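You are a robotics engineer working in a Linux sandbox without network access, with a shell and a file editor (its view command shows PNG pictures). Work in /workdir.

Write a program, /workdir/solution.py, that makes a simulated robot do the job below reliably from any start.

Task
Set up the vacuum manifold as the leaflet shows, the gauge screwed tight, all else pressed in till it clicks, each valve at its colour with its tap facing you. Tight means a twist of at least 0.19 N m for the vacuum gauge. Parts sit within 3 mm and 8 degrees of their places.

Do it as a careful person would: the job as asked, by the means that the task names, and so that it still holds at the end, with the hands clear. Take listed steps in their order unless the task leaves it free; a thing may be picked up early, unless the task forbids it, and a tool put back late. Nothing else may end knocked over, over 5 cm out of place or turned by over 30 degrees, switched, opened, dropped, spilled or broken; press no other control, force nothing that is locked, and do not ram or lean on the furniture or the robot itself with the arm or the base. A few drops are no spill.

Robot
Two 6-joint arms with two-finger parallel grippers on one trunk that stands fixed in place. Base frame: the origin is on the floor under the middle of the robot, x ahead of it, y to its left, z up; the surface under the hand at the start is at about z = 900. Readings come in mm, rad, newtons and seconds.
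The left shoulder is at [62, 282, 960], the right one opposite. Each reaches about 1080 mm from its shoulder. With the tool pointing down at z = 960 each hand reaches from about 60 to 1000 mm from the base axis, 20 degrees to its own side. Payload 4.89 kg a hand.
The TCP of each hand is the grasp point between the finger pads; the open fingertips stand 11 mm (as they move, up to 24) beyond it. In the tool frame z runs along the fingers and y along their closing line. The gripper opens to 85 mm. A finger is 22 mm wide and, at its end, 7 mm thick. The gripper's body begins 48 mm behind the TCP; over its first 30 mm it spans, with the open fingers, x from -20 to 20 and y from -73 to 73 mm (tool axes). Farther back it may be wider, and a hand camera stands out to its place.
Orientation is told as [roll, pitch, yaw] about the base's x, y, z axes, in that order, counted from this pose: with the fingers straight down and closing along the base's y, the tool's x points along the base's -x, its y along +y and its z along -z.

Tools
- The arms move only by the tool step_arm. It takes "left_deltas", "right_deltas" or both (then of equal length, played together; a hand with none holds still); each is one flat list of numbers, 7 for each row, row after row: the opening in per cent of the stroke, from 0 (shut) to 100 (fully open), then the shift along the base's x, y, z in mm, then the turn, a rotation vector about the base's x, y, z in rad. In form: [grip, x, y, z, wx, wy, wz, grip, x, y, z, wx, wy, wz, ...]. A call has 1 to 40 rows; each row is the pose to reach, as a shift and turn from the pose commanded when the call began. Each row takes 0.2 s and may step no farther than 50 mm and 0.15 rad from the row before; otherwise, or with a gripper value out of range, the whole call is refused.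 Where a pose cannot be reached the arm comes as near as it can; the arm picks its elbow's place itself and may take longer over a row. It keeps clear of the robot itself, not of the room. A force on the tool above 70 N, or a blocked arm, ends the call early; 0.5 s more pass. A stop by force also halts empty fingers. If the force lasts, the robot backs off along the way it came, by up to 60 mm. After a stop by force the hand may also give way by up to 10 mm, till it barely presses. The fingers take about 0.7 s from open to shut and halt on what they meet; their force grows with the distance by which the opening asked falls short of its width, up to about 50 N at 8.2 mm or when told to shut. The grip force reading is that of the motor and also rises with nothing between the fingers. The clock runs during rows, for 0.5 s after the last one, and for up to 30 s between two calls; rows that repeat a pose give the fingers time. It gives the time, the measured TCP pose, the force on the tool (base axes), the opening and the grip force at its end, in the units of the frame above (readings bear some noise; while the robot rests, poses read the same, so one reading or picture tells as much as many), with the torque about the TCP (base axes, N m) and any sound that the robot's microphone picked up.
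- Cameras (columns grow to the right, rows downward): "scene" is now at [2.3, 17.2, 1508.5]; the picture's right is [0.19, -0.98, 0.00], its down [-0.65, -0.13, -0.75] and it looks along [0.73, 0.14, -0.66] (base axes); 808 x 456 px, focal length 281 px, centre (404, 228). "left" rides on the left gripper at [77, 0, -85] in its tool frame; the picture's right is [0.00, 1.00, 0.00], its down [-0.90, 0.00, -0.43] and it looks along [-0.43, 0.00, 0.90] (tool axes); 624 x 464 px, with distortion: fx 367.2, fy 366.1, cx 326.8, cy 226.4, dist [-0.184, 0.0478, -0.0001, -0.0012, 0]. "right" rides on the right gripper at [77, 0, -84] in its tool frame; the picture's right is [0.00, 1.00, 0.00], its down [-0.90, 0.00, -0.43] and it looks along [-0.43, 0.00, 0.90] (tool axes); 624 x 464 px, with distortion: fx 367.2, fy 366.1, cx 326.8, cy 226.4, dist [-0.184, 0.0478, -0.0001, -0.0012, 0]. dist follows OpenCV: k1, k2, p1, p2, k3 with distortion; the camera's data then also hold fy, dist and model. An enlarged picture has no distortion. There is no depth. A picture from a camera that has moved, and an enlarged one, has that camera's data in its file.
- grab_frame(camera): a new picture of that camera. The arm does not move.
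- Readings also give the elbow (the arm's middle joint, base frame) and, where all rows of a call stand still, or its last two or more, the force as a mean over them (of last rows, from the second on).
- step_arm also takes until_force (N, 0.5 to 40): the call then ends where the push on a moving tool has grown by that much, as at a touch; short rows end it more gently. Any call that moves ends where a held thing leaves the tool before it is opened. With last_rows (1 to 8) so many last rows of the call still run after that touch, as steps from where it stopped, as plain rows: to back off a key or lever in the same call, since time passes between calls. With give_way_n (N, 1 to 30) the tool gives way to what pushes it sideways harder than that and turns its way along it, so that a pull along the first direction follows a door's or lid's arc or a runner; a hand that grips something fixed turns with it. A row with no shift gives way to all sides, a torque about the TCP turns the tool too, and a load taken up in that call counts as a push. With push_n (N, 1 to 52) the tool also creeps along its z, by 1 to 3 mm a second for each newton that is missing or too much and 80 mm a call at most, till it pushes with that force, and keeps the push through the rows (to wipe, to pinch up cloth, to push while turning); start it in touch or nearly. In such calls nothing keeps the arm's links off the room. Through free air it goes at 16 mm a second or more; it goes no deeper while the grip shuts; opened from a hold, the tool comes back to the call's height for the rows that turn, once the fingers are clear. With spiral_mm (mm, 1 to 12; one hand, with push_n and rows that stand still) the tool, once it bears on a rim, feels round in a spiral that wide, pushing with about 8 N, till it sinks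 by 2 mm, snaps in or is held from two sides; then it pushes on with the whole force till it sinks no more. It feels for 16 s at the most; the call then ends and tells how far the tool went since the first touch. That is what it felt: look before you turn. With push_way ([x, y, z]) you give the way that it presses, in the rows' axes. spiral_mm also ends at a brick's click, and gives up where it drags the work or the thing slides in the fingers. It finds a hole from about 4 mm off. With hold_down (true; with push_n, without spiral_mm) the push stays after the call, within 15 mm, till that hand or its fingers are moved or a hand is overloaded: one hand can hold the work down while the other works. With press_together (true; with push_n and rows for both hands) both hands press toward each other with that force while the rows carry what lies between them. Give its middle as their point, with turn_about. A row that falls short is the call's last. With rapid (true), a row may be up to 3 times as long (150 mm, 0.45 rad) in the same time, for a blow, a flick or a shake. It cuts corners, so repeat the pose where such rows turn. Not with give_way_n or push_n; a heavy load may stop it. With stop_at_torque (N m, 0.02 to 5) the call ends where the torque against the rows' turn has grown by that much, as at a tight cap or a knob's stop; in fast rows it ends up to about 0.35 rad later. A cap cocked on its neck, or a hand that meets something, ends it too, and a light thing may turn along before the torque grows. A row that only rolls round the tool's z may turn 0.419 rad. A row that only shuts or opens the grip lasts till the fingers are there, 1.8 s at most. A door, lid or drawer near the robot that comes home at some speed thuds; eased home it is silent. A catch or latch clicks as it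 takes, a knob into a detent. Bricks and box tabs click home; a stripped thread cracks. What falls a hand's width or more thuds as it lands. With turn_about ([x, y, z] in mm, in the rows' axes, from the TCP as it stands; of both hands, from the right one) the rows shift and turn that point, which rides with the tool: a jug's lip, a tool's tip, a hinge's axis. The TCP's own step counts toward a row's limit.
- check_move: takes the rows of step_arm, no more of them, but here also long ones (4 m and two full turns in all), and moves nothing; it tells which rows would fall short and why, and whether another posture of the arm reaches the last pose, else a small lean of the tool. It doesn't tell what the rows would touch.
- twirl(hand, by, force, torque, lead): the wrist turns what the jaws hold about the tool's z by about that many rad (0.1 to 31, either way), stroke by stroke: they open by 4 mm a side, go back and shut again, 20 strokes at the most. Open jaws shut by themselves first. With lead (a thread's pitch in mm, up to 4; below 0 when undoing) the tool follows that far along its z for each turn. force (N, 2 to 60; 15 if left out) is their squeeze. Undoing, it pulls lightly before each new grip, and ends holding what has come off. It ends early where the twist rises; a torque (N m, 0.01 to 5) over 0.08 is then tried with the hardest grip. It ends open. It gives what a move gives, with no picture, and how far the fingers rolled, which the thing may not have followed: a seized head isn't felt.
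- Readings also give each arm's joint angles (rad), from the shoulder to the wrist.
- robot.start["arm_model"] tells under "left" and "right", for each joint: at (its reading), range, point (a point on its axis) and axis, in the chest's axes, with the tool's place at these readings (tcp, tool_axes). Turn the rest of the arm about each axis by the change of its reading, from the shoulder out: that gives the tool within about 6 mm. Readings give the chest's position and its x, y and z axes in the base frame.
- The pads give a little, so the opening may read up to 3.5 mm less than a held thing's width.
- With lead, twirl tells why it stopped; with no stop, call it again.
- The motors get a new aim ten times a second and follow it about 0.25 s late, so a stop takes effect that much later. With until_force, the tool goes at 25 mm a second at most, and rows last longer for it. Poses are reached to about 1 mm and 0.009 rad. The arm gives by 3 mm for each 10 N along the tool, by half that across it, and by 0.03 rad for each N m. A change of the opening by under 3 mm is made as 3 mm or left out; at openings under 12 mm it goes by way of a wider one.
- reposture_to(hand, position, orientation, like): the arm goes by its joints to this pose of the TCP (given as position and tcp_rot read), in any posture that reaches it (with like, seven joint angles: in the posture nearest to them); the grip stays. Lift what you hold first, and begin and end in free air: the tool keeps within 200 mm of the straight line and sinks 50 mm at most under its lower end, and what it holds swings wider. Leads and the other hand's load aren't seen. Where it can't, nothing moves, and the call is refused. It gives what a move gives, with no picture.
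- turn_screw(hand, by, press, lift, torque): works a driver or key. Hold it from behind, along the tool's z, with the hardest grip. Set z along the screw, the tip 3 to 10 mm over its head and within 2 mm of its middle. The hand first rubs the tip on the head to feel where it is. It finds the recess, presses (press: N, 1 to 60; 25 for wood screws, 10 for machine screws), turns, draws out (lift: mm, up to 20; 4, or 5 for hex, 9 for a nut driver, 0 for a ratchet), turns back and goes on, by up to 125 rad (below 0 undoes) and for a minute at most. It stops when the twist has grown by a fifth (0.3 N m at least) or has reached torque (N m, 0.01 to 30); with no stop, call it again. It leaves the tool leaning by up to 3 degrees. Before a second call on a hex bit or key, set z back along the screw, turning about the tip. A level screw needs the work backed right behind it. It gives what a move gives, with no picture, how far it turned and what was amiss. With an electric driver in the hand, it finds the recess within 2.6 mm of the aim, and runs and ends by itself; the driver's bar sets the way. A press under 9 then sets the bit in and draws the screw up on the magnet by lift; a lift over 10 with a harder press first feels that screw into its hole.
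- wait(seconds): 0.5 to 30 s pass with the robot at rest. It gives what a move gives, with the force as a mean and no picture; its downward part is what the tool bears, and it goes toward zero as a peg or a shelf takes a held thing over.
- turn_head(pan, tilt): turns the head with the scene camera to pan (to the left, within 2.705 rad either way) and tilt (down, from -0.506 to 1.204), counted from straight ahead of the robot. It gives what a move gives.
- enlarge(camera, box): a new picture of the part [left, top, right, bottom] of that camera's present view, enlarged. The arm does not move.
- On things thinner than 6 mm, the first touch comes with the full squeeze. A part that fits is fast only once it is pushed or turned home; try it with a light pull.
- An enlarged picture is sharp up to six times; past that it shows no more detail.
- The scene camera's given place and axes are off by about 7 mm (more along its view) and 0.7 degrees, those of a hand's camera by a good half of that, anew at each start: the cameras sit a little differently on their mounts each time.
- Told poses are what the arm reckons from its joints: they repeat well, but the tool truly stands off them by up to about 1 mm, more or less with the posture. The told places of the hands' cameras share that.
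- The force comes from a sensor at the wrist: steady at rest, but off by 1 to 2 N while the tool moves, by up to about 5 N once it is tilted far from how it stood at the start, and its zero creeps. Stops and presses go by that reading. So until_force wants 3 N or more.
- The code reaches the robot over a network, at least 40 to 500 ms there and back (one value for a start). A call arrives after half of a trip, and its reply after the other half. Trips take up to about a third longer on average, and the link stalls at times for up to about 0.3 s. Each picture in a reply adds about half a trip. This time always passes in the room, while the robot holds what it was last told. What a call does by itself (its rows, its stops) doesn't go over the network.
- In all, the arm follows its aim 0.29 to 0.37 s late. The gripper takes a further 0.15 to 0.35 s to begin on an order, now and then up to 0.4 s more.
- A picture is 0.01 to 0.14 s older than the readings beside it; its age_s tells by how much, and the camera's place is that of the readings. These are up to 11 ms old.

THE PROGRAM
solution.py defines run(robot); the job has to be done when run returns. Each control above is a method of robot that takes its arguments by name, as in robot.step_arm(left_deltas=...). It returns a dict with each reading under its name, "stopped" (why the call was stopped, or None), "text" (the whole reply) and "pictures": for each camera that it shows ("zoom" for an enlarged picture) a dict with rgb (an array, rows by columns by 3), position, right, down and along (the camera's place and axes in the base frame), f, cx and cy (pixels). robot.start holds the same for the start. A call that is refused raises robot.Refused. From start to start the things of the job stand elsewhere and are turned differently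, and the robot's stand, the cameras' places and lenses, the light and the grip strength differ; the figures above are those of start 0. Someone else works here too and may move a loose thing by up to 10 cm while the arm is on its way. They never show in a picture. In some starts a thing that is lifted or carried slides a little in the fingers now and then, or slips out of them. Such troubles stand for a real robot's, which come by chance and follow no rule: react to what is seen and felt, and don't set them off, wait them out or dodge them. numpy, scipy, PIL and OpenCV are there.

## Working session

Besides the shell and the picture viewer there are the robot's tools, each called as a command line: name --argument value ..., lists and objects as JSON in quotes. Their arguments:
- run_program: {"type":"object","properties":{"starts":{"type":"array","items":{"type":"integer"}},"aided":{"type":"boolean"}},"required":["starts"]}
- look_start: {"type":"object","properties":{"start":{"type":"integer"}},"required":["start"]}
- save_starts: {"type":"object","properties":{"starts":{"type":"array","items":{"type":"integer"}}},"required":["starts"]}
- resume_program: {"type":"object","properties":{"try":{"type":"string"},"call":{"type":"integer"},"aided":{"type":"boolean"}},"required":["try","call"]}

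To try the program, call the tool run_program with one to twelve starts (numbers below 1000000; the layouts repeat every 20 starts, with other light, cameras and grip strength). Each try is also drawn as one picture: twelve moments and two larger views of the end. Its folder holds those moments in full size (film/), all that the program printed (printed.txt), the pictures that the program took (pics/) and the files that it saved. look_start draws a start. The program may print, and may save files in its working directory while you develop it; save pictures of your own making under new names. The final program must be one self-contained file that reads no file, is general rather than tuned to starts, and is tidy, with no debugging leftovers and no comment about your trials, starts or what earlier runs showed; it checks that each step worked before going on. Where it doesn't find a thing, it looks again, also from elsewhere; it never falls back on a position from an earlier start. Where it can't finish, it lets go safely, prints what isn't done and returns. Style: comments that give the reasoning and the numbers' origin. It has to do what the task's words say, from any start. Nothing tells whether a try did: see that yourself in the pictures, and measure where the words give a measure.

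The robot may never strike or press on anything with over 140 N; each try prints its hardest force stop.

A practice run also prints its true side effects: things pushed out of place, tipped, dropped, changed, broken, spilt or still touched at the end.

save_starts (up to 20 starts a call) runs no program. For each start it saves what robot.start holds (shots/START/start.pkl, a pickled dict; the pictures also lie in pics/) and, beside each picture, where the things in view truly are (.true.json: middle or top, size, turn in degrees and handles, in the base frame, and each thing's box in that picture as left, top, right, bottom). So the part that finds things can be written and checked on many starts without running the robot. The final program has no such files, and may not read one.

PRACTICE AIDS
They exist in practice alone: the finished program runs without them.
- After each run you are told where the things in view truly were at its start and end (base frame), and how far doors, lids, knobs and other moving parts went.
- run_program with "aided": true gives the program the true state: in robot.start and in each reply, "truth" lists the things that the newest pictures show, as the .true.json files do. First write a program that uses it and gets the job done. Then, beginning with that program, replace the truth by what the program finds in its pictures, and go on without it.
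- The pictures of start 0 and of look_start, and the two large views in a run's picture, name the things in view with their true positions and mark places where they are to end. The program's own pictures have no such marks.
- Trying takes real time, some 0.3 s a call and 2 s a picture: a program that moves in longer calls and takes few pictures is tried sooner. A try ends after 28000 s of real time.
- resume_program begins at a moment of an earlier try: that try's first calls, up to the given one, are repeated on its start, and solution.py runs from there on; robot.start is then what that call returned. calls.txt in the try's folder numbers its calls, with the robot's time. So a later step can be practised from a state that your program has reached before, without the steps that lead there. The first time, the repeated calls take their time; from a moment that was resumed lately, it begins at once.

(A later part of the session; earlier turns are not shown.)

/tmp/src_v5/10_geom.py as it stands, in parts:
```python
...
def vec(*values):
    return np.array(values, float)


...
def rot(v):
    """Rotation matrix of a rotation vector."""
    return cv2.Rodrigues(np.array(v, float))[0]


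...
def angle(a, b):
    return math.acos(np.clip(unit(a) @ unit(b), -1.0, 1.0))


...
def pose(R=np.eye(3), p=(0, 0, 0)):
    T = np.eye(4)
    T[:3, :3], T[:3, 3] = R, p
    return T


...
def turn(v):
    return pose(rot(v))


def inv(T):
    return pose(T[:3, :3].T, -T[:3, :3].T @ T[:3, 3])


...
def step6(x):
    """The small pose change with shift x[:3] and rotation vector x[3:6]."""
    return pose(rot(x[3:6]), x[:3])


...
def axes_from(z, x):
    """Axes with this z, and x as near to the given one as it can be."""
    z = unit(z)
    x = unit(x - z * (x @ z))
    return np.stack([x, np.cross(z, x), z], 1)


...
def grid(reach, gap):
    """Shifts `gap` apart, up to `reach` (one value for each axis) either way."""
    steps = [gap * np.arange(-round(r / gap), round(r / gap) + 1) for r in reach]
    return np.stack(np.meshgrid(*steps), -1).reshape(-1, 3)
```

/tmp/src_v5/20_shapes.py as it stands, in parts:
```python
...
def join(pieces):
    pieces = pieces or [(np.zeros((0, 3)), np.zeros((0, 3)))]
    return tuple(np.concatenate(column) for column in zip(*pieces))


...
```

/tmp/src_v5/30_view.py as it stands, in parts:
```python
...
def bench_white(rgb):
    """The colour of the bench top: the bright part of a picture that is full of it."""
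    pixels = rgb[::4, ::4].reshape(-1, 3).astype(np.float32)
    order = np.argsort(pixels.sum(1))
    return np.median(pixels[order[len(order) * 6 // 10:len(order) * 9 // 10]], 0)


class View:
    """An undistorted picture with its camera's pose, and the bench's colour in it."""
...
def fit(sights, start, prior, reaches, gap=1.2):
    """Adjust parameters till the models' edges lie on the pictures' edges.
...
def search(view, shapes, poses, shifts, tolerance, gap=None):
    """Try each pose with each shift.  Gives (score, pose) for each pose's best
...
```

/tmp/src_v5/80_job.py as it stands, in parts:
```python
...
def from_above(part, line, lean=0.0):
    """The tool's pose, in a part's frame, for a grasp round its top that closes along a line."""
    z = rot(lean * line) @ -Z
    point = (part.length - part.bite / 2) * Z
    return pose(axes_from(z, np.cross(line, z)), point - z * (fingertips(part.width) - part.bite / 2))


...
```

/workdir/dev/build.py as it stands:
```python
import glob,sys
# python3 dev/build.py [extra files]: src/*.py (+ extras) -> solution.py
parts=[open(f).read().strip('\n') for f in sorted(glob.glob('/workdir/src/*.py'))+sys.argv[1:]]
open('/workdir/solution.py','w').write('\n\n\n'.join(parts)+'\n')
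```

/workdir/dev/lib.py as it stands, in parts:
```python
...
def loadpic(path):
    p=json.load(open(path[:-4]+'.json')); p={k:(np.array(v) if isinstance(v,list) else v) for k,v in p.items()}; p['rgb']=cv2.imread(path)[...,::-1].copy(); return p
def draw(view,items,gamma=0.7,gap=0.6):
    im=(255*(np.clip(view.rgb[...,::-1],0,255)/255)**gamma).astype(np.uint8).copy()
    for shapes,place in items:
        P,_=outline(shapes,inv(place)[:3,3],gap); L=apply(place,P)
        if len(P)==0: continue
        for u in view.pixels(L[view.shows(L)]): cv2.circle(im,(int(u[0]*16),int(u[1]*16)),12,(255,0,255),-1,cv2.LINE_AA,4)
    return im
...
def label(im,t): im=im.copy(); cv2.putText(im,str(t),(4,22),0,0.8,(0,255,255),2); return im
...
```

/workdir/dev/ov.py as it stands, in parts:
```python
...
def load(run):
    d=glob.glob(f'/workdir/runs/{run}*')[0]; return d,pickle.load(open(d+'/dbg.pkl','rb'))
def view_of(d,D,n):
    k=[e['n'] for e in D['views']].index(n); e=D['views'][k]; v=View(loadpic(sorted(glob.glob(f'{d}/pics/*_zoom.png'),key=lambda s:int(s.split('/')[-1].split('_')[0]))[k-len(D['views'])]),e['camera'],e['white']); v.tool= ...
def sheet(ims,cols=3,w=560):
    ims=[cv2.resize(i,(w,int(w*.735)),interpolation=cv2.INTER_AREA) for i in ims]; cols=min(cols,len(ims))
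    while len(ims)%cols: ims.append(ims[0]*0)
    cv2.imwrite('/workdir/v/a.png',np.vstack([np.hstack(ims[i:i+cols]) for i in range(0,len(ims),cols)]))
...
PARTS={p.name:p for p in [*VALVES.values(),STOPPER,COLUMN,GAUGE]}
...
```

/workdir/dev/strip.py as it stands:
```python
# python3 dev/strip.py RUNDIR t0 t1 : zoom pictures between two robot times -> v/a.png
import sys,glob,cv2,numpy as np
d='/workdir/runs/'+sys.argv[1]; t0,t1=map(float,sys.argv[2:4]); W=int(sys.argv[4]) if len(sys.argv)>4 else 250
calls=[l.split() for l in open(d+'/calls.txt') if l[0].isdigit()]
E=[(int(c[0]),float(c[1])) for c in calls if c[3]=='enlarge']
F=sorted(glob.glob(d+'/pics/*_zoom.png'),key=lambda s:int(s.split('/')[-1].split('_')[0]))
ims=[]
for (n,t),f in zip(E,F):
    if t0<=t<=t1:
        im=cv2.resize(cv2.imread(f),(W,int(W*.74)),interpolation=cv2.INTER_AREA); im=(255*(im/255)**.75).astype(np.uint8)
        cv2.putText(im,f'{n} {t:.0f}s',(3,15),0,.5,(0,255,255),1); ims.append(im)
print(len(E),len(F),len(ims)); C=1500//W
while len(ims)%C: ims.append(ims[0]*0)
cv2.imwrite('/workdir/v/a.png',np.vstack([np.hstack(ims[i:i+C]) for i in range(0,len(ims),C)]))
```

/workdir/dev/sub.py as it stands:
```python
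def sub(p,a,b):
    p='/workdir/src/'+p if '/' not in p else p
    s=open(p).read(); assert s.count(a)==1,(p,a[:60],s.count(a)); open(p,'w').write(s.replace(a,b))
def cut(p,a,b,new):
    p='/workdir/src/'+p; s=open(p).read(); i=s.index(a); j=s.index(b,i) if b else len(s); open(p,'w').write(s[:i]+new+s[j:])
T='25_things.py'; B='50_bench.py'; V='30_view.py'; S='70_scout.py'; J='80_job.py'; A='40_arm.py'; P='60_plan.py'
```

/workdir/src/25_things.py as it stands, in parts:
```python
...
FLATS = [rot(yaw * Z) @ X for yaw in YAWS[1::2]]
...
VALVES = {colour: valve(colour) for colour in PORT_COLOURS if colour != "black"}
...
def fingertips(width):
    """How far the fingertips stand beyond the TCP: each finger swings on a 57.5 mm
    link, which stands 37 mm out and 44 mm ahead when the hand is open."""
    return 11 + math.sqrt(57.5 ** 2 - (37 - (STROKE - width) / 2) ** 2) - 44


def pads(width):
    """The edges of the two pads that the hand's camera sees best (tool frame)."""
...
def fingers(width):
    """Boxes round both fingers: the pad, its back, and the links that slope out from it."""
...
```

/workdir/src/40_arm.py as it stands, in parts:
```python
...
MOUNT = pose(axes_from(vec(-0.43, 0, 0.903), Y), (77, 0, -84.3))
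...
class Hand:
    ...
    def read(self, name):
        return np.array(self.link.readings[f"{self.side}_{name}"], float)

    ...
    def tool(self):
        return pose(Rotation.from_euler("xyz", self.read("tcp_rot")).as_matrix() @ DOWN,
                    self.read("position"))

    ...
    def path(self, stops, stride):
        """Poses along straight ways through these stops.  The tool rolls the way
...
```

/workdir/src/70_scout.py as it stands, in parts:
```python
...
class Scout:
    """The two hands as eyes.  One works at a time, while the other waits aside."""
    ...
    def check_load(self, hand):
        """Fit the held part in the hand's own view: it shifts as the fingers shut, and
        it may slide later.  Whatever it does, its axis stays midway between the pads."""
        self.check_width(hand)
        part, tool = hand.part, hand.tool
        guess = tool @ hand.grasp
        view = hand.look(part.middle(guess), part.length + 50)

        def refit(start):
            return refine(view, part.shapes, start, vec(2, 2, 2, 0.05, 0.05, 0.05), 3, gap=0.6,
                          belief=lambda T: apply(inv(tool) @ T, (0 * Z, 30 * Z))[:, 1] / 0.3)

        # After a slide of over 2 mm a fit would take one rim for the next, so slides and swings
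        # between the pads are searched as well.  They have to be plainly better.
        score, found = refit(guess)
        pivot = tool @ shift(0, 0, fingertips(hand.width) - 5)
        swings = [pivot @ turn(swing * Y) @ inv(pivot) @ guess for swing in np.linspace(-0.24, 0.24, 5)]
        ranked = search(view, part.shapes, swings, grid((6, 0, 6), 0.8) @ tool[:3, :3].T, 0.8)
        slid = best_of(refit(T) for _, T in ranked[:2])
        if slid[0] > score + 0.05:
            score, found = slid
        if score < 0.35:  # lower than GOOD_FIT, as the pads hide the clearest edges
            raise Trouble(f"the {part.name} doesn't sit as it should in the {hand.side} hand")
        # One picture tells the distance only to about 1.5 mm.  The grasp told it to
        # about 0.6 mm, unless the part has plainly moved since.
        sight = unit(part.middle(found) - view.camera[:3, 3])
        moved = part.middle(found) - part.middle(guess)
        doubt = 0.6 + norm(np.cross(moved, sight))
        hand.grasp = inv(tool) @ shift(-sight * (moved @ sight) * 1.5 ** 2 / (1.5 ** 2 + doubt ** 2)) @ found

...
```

View /workdir/v/a.png

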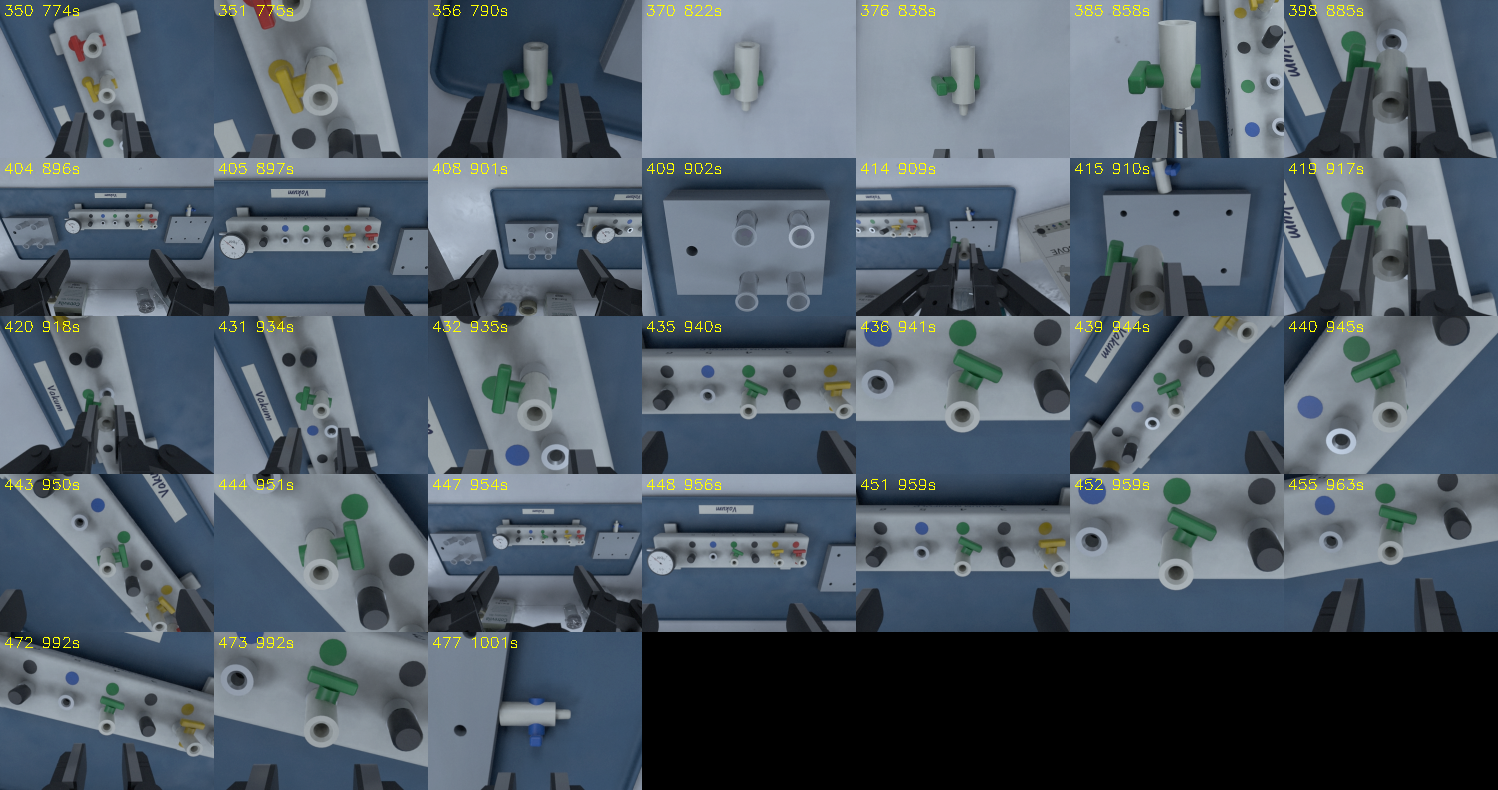

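```bash
cd /workdir && cat dev/t_load.py; python3 - <<'EOF'
import cv2,glob,numpy as np
d='/workdir/runs/044_start97'
calls=[l.split() for l in open(d+'/calls.txt') if l[0].isdigit()]
E=[int(c[0]) for c in calls if c[3]=='enlarge']
F=sorted(glob.glob(d+'/pics/*_zoom.png'),key=lambda s:int(s.split('/')[-1].split('_')[0]))
M=dict(zip(E,F)); print([n for n in E if 300<n<360])
ims=[cv2.resize(cv2.imread(M[n]),(480,357)) for n in (376,385,398)]
prev=[n for n in E if 300<n<350][-4:]
ims+= [cv2.resize(cv2.imread(M[n]),(480,357)) for n in prev[:3]]
cv2.imwrite('/workdir/v/a.png',np.vstack([np.hstack(ims[:3]),np.hstack(ims[3:])]))
EOF
```

```text
# refit all logged load checks with a search over slides
__name__='x'
exec(open('/workdir/dev/ov.py').read())
def work(d):
    D=pickle.load(open(d+'/dbg.pkl','rb')); out=[]; n=0
    for f in D['fits']:
        if f['who']!='check_load': continue
        v=view_of(d,D,f['n']); v.screens=[(v.tool,fingers(max(v.e['width']-1.2,0)))]; tool=v.tool; part=PARTS[f['name']]; guess=f['guess']
        def rf(G): return refine(v,part.shapes,G,vec(2,2,2,.05,.05,.05),3,gap=.6,belief=lambda T: apply(inv(tool) @ T, (0 * Z, 30 * Z))[:, 1] / 0.3)
        t0=time.time(); a=rf(guess); n+=1
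        pads=tool@shift(0,0,fingertips(v.e['width'])-5)
        poses=[pads@turn(t*Y)@inv(pads)@guess for t in (0,-.12,.12,-.24,.24)]
        b=best_of(rf(T) for _,T in search(v,part.shapes,poses,grid((6,0,6),.8)@tool[:3,:3].T,.8)[:2])
        dd=inv(tool)[:3,:3]@(apply(b[1],-9*Z)-apply(a[1],-9*Z))
        if norm(dd)>0.9 and b[0]>a[0] or a[0]<.42: out.append(f"{f['n']}:{f['name'][:3]} {a[0]:.2f}/{b[0]:.2f} d{dd.round(1)}")
    return d.split('/')[-1]+f' ({n}) '+' | '.join(out)
from multiprocessing import Pool
ds=[d for d in sorted(sum((glob.glob('/workdir/runs/'+p+'*') for p in sys.argv[1:]),[])) if os.path.exists(d+'/dbg.pkl') and glob.glob(d+'/pics/*_zoom.png')]
for r in map(work,ds): print(r,flush=True)
[309, 315, 324, 337, 338, 350, 351, 356]
```

View /workdir/v/a.png

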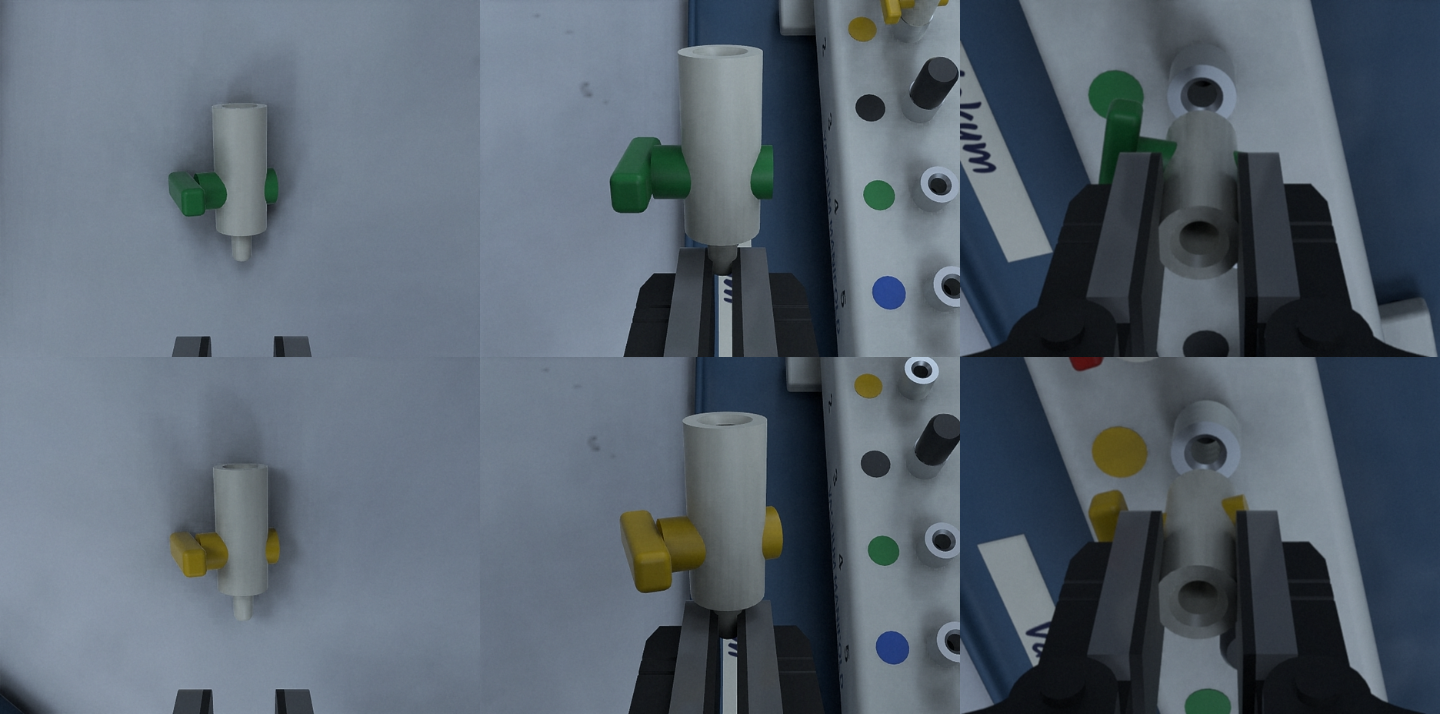

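```bash
cd /workdir && cat > /tmp/e16.py <<'EOF'
exec(open('/workdir/dev/sub.py').read())
sub(S,'''        # After a slide of over 2 mm a fit would take one rim for the next, so slides and swings
        # between the pads are searched as well.  They have to be plainly better.
''','''        # After a slide of over 2 mm a fit would take one rim for the next, so slides and swings
        # between the pads are searched as well, and a valve's roll onto its next flat.  They have
        # to be plainly better.
''')
sub(S,'''        ranked = search(view, part.shapes, swings, grid((6, 0, 6), 0.8) @ tool[:3, :3].T, 0.8)
''','''        rolls = [guess @ turn(roll * Z) for roll in np.radians((-30, -15, 15, 30)) if part in VALVES.values()]
        ranked = search(view, part.shapes, swings + rolls, grid((6, 0, 6), 0.8) @ tool[:3, :3].T, 0.8)
''')
EOF
python3 /tmp/e16.py; cat > /tmp/t3.py <<'EOF'
import sys; sys.argv=['x']
exec(open('/workdir/dev/ov.py').read())
d='/workdir/runs/044_start97'
calls=[l.split() for l in open(d+'/calls.txt') if l[0].isdigit()]
E=[int(c[0]) for c in calls if c[3]=='enlarge']
F=sorted(glob.glob(d+'/pics/*_zoom.png'),key=lambda s:int(s.split('/')[-1].split('_')[0])); M=dict(zip(E,F)); print(E[:16])
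def mount_of(a,b):
    S_=[(View(loadpic(M[n]),MOUNT,1),pads(w)) for n,w in ((a,14),(b,60))]
    m=inv(search(*S_[1],[np.eye(4)],grid((10,10,14),.8),.8)[0][1])@MOUNT
    x,s=fit([(v,sh,lambda x:inv(m@step6(x))) for v,sh in S_],np.zeros(6),lambda x:x/np.r_[3,3,3,.006,.006,.006],(1.5,1,.7,.5,.4,.4),gap=.8); print('pads',s); return m@step6(x)
class H:
    empty=False; side='x'
    def look(s,*a): return s.view
def stub(n,mount,width,part,grasp,white):
    h=H(); h.tool=np.eye(4); h.width=width; h.part=part; h.grasp=grasp
    h.view=View(loadpic(M[n]),mount,white); h.view.screens=[(h.tool,fingers(width-1.2))]; return h
sc=Scout.__new__(Scout); ims=[]
_r=refine
def refine(*a,**k):
    s,T=_r(*a,**k); print('   fit',round(s,2),T[:3,0]); return s,T
for side,(a,b),wn,width,ns in (('right',E[0:2],E[2],5.6,((324,'yellow'),(385,'green'))),('left',E[7:9],E[9],13.5,((337,'yellow'),(398,'green'),(419,'green')))):
    m=mount_of(a,b); white=bench_white(loadpic(M[wn])['rgb'])
    for n,c in ns:
        part=VALVES[c]
        for sgn in (1,):
            if side=='right':
                g=pose(axes_from(X,vec(0,-math.cos(.26),-math.sin(.26))),(13.3,0,fingertips(5.6)-5.5))
            else: g=inv(from_above(part,rot(-math.radians(15+180)*Z)@Y if 0 else FLATS[int(os.environ.get('F',0))]))
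            h=stub(n,m,width,part,g,white); print(side,n,c,'guess tap',g[:3,0])
            try: sc.check_load(h)
            except Trouble as e: print(e)
            print('  ->',h.grasp[:3,0],h.grasp[:3,3])
            ims.append(label(draw(h.view,[(part.shapes,inv(m)@h.grasp)]),n))
sheet(ims)
EOF
grep " load " runs/041_start81/log.txt | sed -n '6,9p' | cut -c1-140; F=5 python3 /tmp/t3.py
```

```text
198  455.8     load w13.7 [ 0.25 -0.09 43.05] axis [-0.  0. -1.] tap [ 0.26 -0.97 -0.  ]
243  546.8      load w5.6 [11.81  0.05 19.93] axis [1.   0.   0.02] tap [ 0.01 -0.96 -0.27]
256  571.4     load w13.3 [-0.23  0.01 44.44] axis [ 0.  0. -1.] tap [-0.28 -0.96 -0.  ]
281  618.9     load w13.3 [-0.79  0.19 43.5 ] axis [ 0.01 -0.01 -1.  ] tap [-0.28 -0.96  0.  ]
[4, 6, 11, 12, 15, 18, 19, 21, 23, 28, 29, 32, 35, 38, 39, 40]
pads [0.9518153357070473, 0.9285711740008684]
right 324 yellow guess tap [ 0.   -0.97 -0.26]
   fit 0.72 [-0.   -0.96 -0.29]
   fit 0.72 [-0.   -0.96 -0.29]
   fit 0.54 [ 0.04 -0.97 -0.26]
  -> [-0.   -0.96 -0.29] [14.06 -0.04 18.69]
right 385 green guess tap [ 0.   -0.97 -0.26]
   fit 0.37 [ 0.07 -0.91 -0.4 ]
   fit 0.75 [-0.01 -1.    0.03]
   fit 0.72 [-0.01 -1.    0.05]
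  -> [-0.01 -1.    0.03] [16.34  0.03 18.87]
pads [0.8116474569068608, 0.8619931523263442]
left 337 yellow guess tap [-0.26 -0.97  0.  ]
   fit 0.6 [-0.26 -0.97  0.  ]
   fit 0.6 [-0.26 -0.97  0.  ]
   fit 0.43 [-0.5  -0.87 -0.  ]
  -> [-0.26 -0.97  0.  ] [-0.12  0.1  43.56]
left 398 green guess tap [-0.26 -0.97  0.  ]
   fit 0.36 [-0.34 -0.94 -0.01]
   fit 0.61 [ 0.18 -0.98 -0.01]
   fit 0.6 [ 0.17 -0.99 -0.01]
  -> [ 0.18 -0.98 -0.01] [-0.04 -0.3  43.8 ]
left 419 green guess tap [-0.26 -0.97  0.  ]
   fit 0.4 [-0.26 -0.97 -0.01]
   fit 0.65 [ 0.18 -0.98 -0.01]
   fit 0.65 [ 0.17 -0.98 -0.01]
  -> [ 0.18 -0.98 -0.01] [ 0.01 -0.17 43.78]
```

View /workdir/v/a.png

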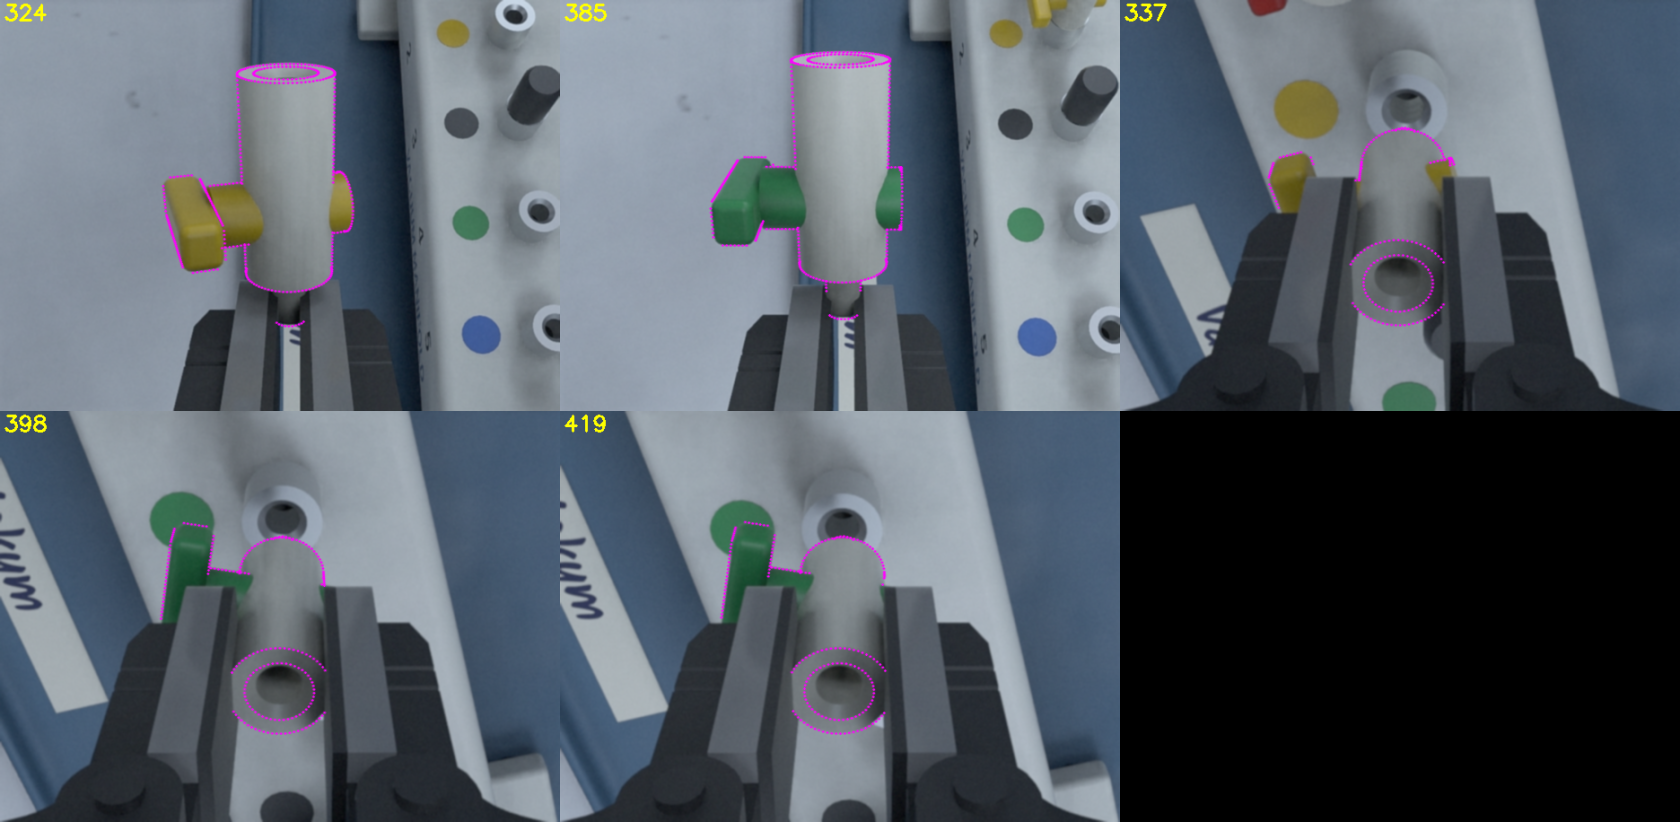

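```bash
cd /workdir && cat > dev/t_roll.py <<'EOF'
# rerun all logged valve load checks with the present check_load; report changed rolls
import sys; args=sys.argv[1:]; sys.argv=['x']
exec(open('/workdir/dev/ov.py').read())
class H:
    empty=False; side='x'
    def look(s,*a): return s.view
sc=Scout.__new__(Scout)
def work(d):
    D=pickle.load(open(d+'/dbg.pkl','rb')); out=[]; done=set(); worst=0
    for f in D['fits']:
        if f['who'] not in ('check_load','refit') or 'valve' not in (f['name'] or '') or f['n'] in done: continue
        done.add(f['n'])
        v=view_of(d,D,f['n']); v.screens=[(v.tool,fingers(max(v.e['width']-1.2,0)))]
        h=H(); h.tool,h.width,h.part,h.grasp,h.view=v.tool,v.e['width'],PARTS[f['name']],inv(v.tool)@f['guess'],v
        try: sc.check_load(h)
        except Trouble as e: out.append(f"{f['n']} trouble"); continue
        r=math.degrees(angle((v.tool@h.grasp)[:3,0],f['T'][:3,0])); worst=max(worst,r)
        if r>3: out.append(f"{f['n']}:{f['name'][:3]} s{f['score']:.2f} roll {r:.0f}")
    return d.split('/')[-1]+f' ({len(done)}) worst {worst:.1f} '+' | '.join(out)
ds=[d for d in sorted(sum((glob.glob('/workdir/runs/'+p+'*') for p in args),[])) if os.path.exists(d+'/dbg.pkl') and glob.glob(d+'/pics/*_zoom.png')]
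for r in map(work,ds): print(r,flush=True)
EOF
timeout 570 python3 dev/t_roll.py 039 041 043; python3 dev/strip.py 044_start92 560 700 214
```

```text
039_start100 (6) worst 0.0 
039_start74 (7) worst 0.0 
039_start75 (8) worst 0.0 
039_start76 (8) worst 0.0 
039_start77 (8) worst 0.0 
039_start78 (8) worst 0.0 
039_start79 (8) worst 0.0 
039_start80 (6) worst 0.0 
041_start81 (6) worst 0.0 
041_start82 (8) worst 0.0 
041_start83 (7) worst 0.0 
041_start84 (7) worst 0.0 
041_start85 (7) worst 0.0 
041_start86 (8) worst 0.0 
041_start87 (7) worst 0.0 
041_start88 (8) worst 0.0 
041_start89 (8) worst 0.0 
041_start90 (8) worst 0.0 
041_start91 (5) worst 0.0 
041_start93 (7) worst 0.0 
043_start0 (6) worst 0.0 
043_start15 (8) worst 0.0 
043_start6 (8) worst 0.0 
043_start8 (8) worst 0.0 
113 113 14
```

View /workdir/v/a.png

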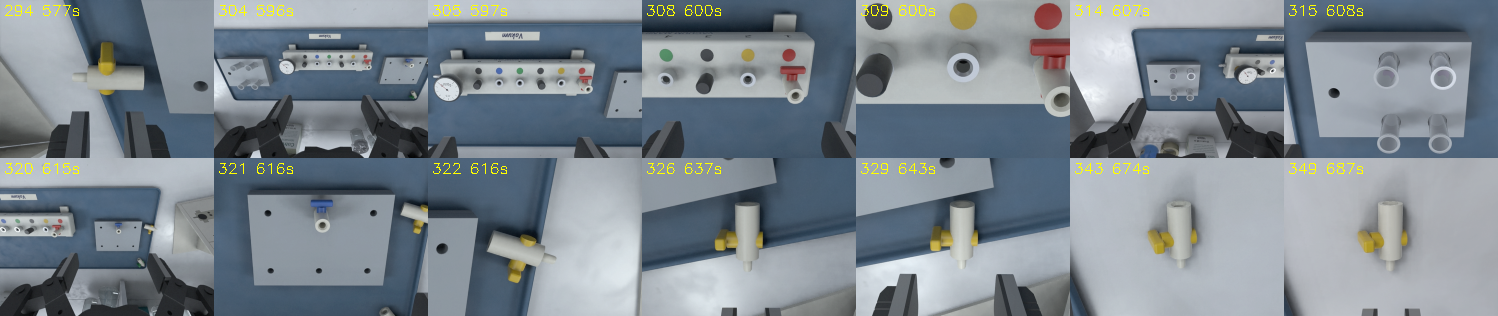

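```bash
cd /workdir && python3 dev/build.py && python3 dev/lint.py && cp solution.py dev/final_v3.py
```

```text
unused def run
unused arg edges eye
unused arg edges eye
unused arg edges eye
unused arg edges gap
max line 110 lines 2188 triple blank 0
```

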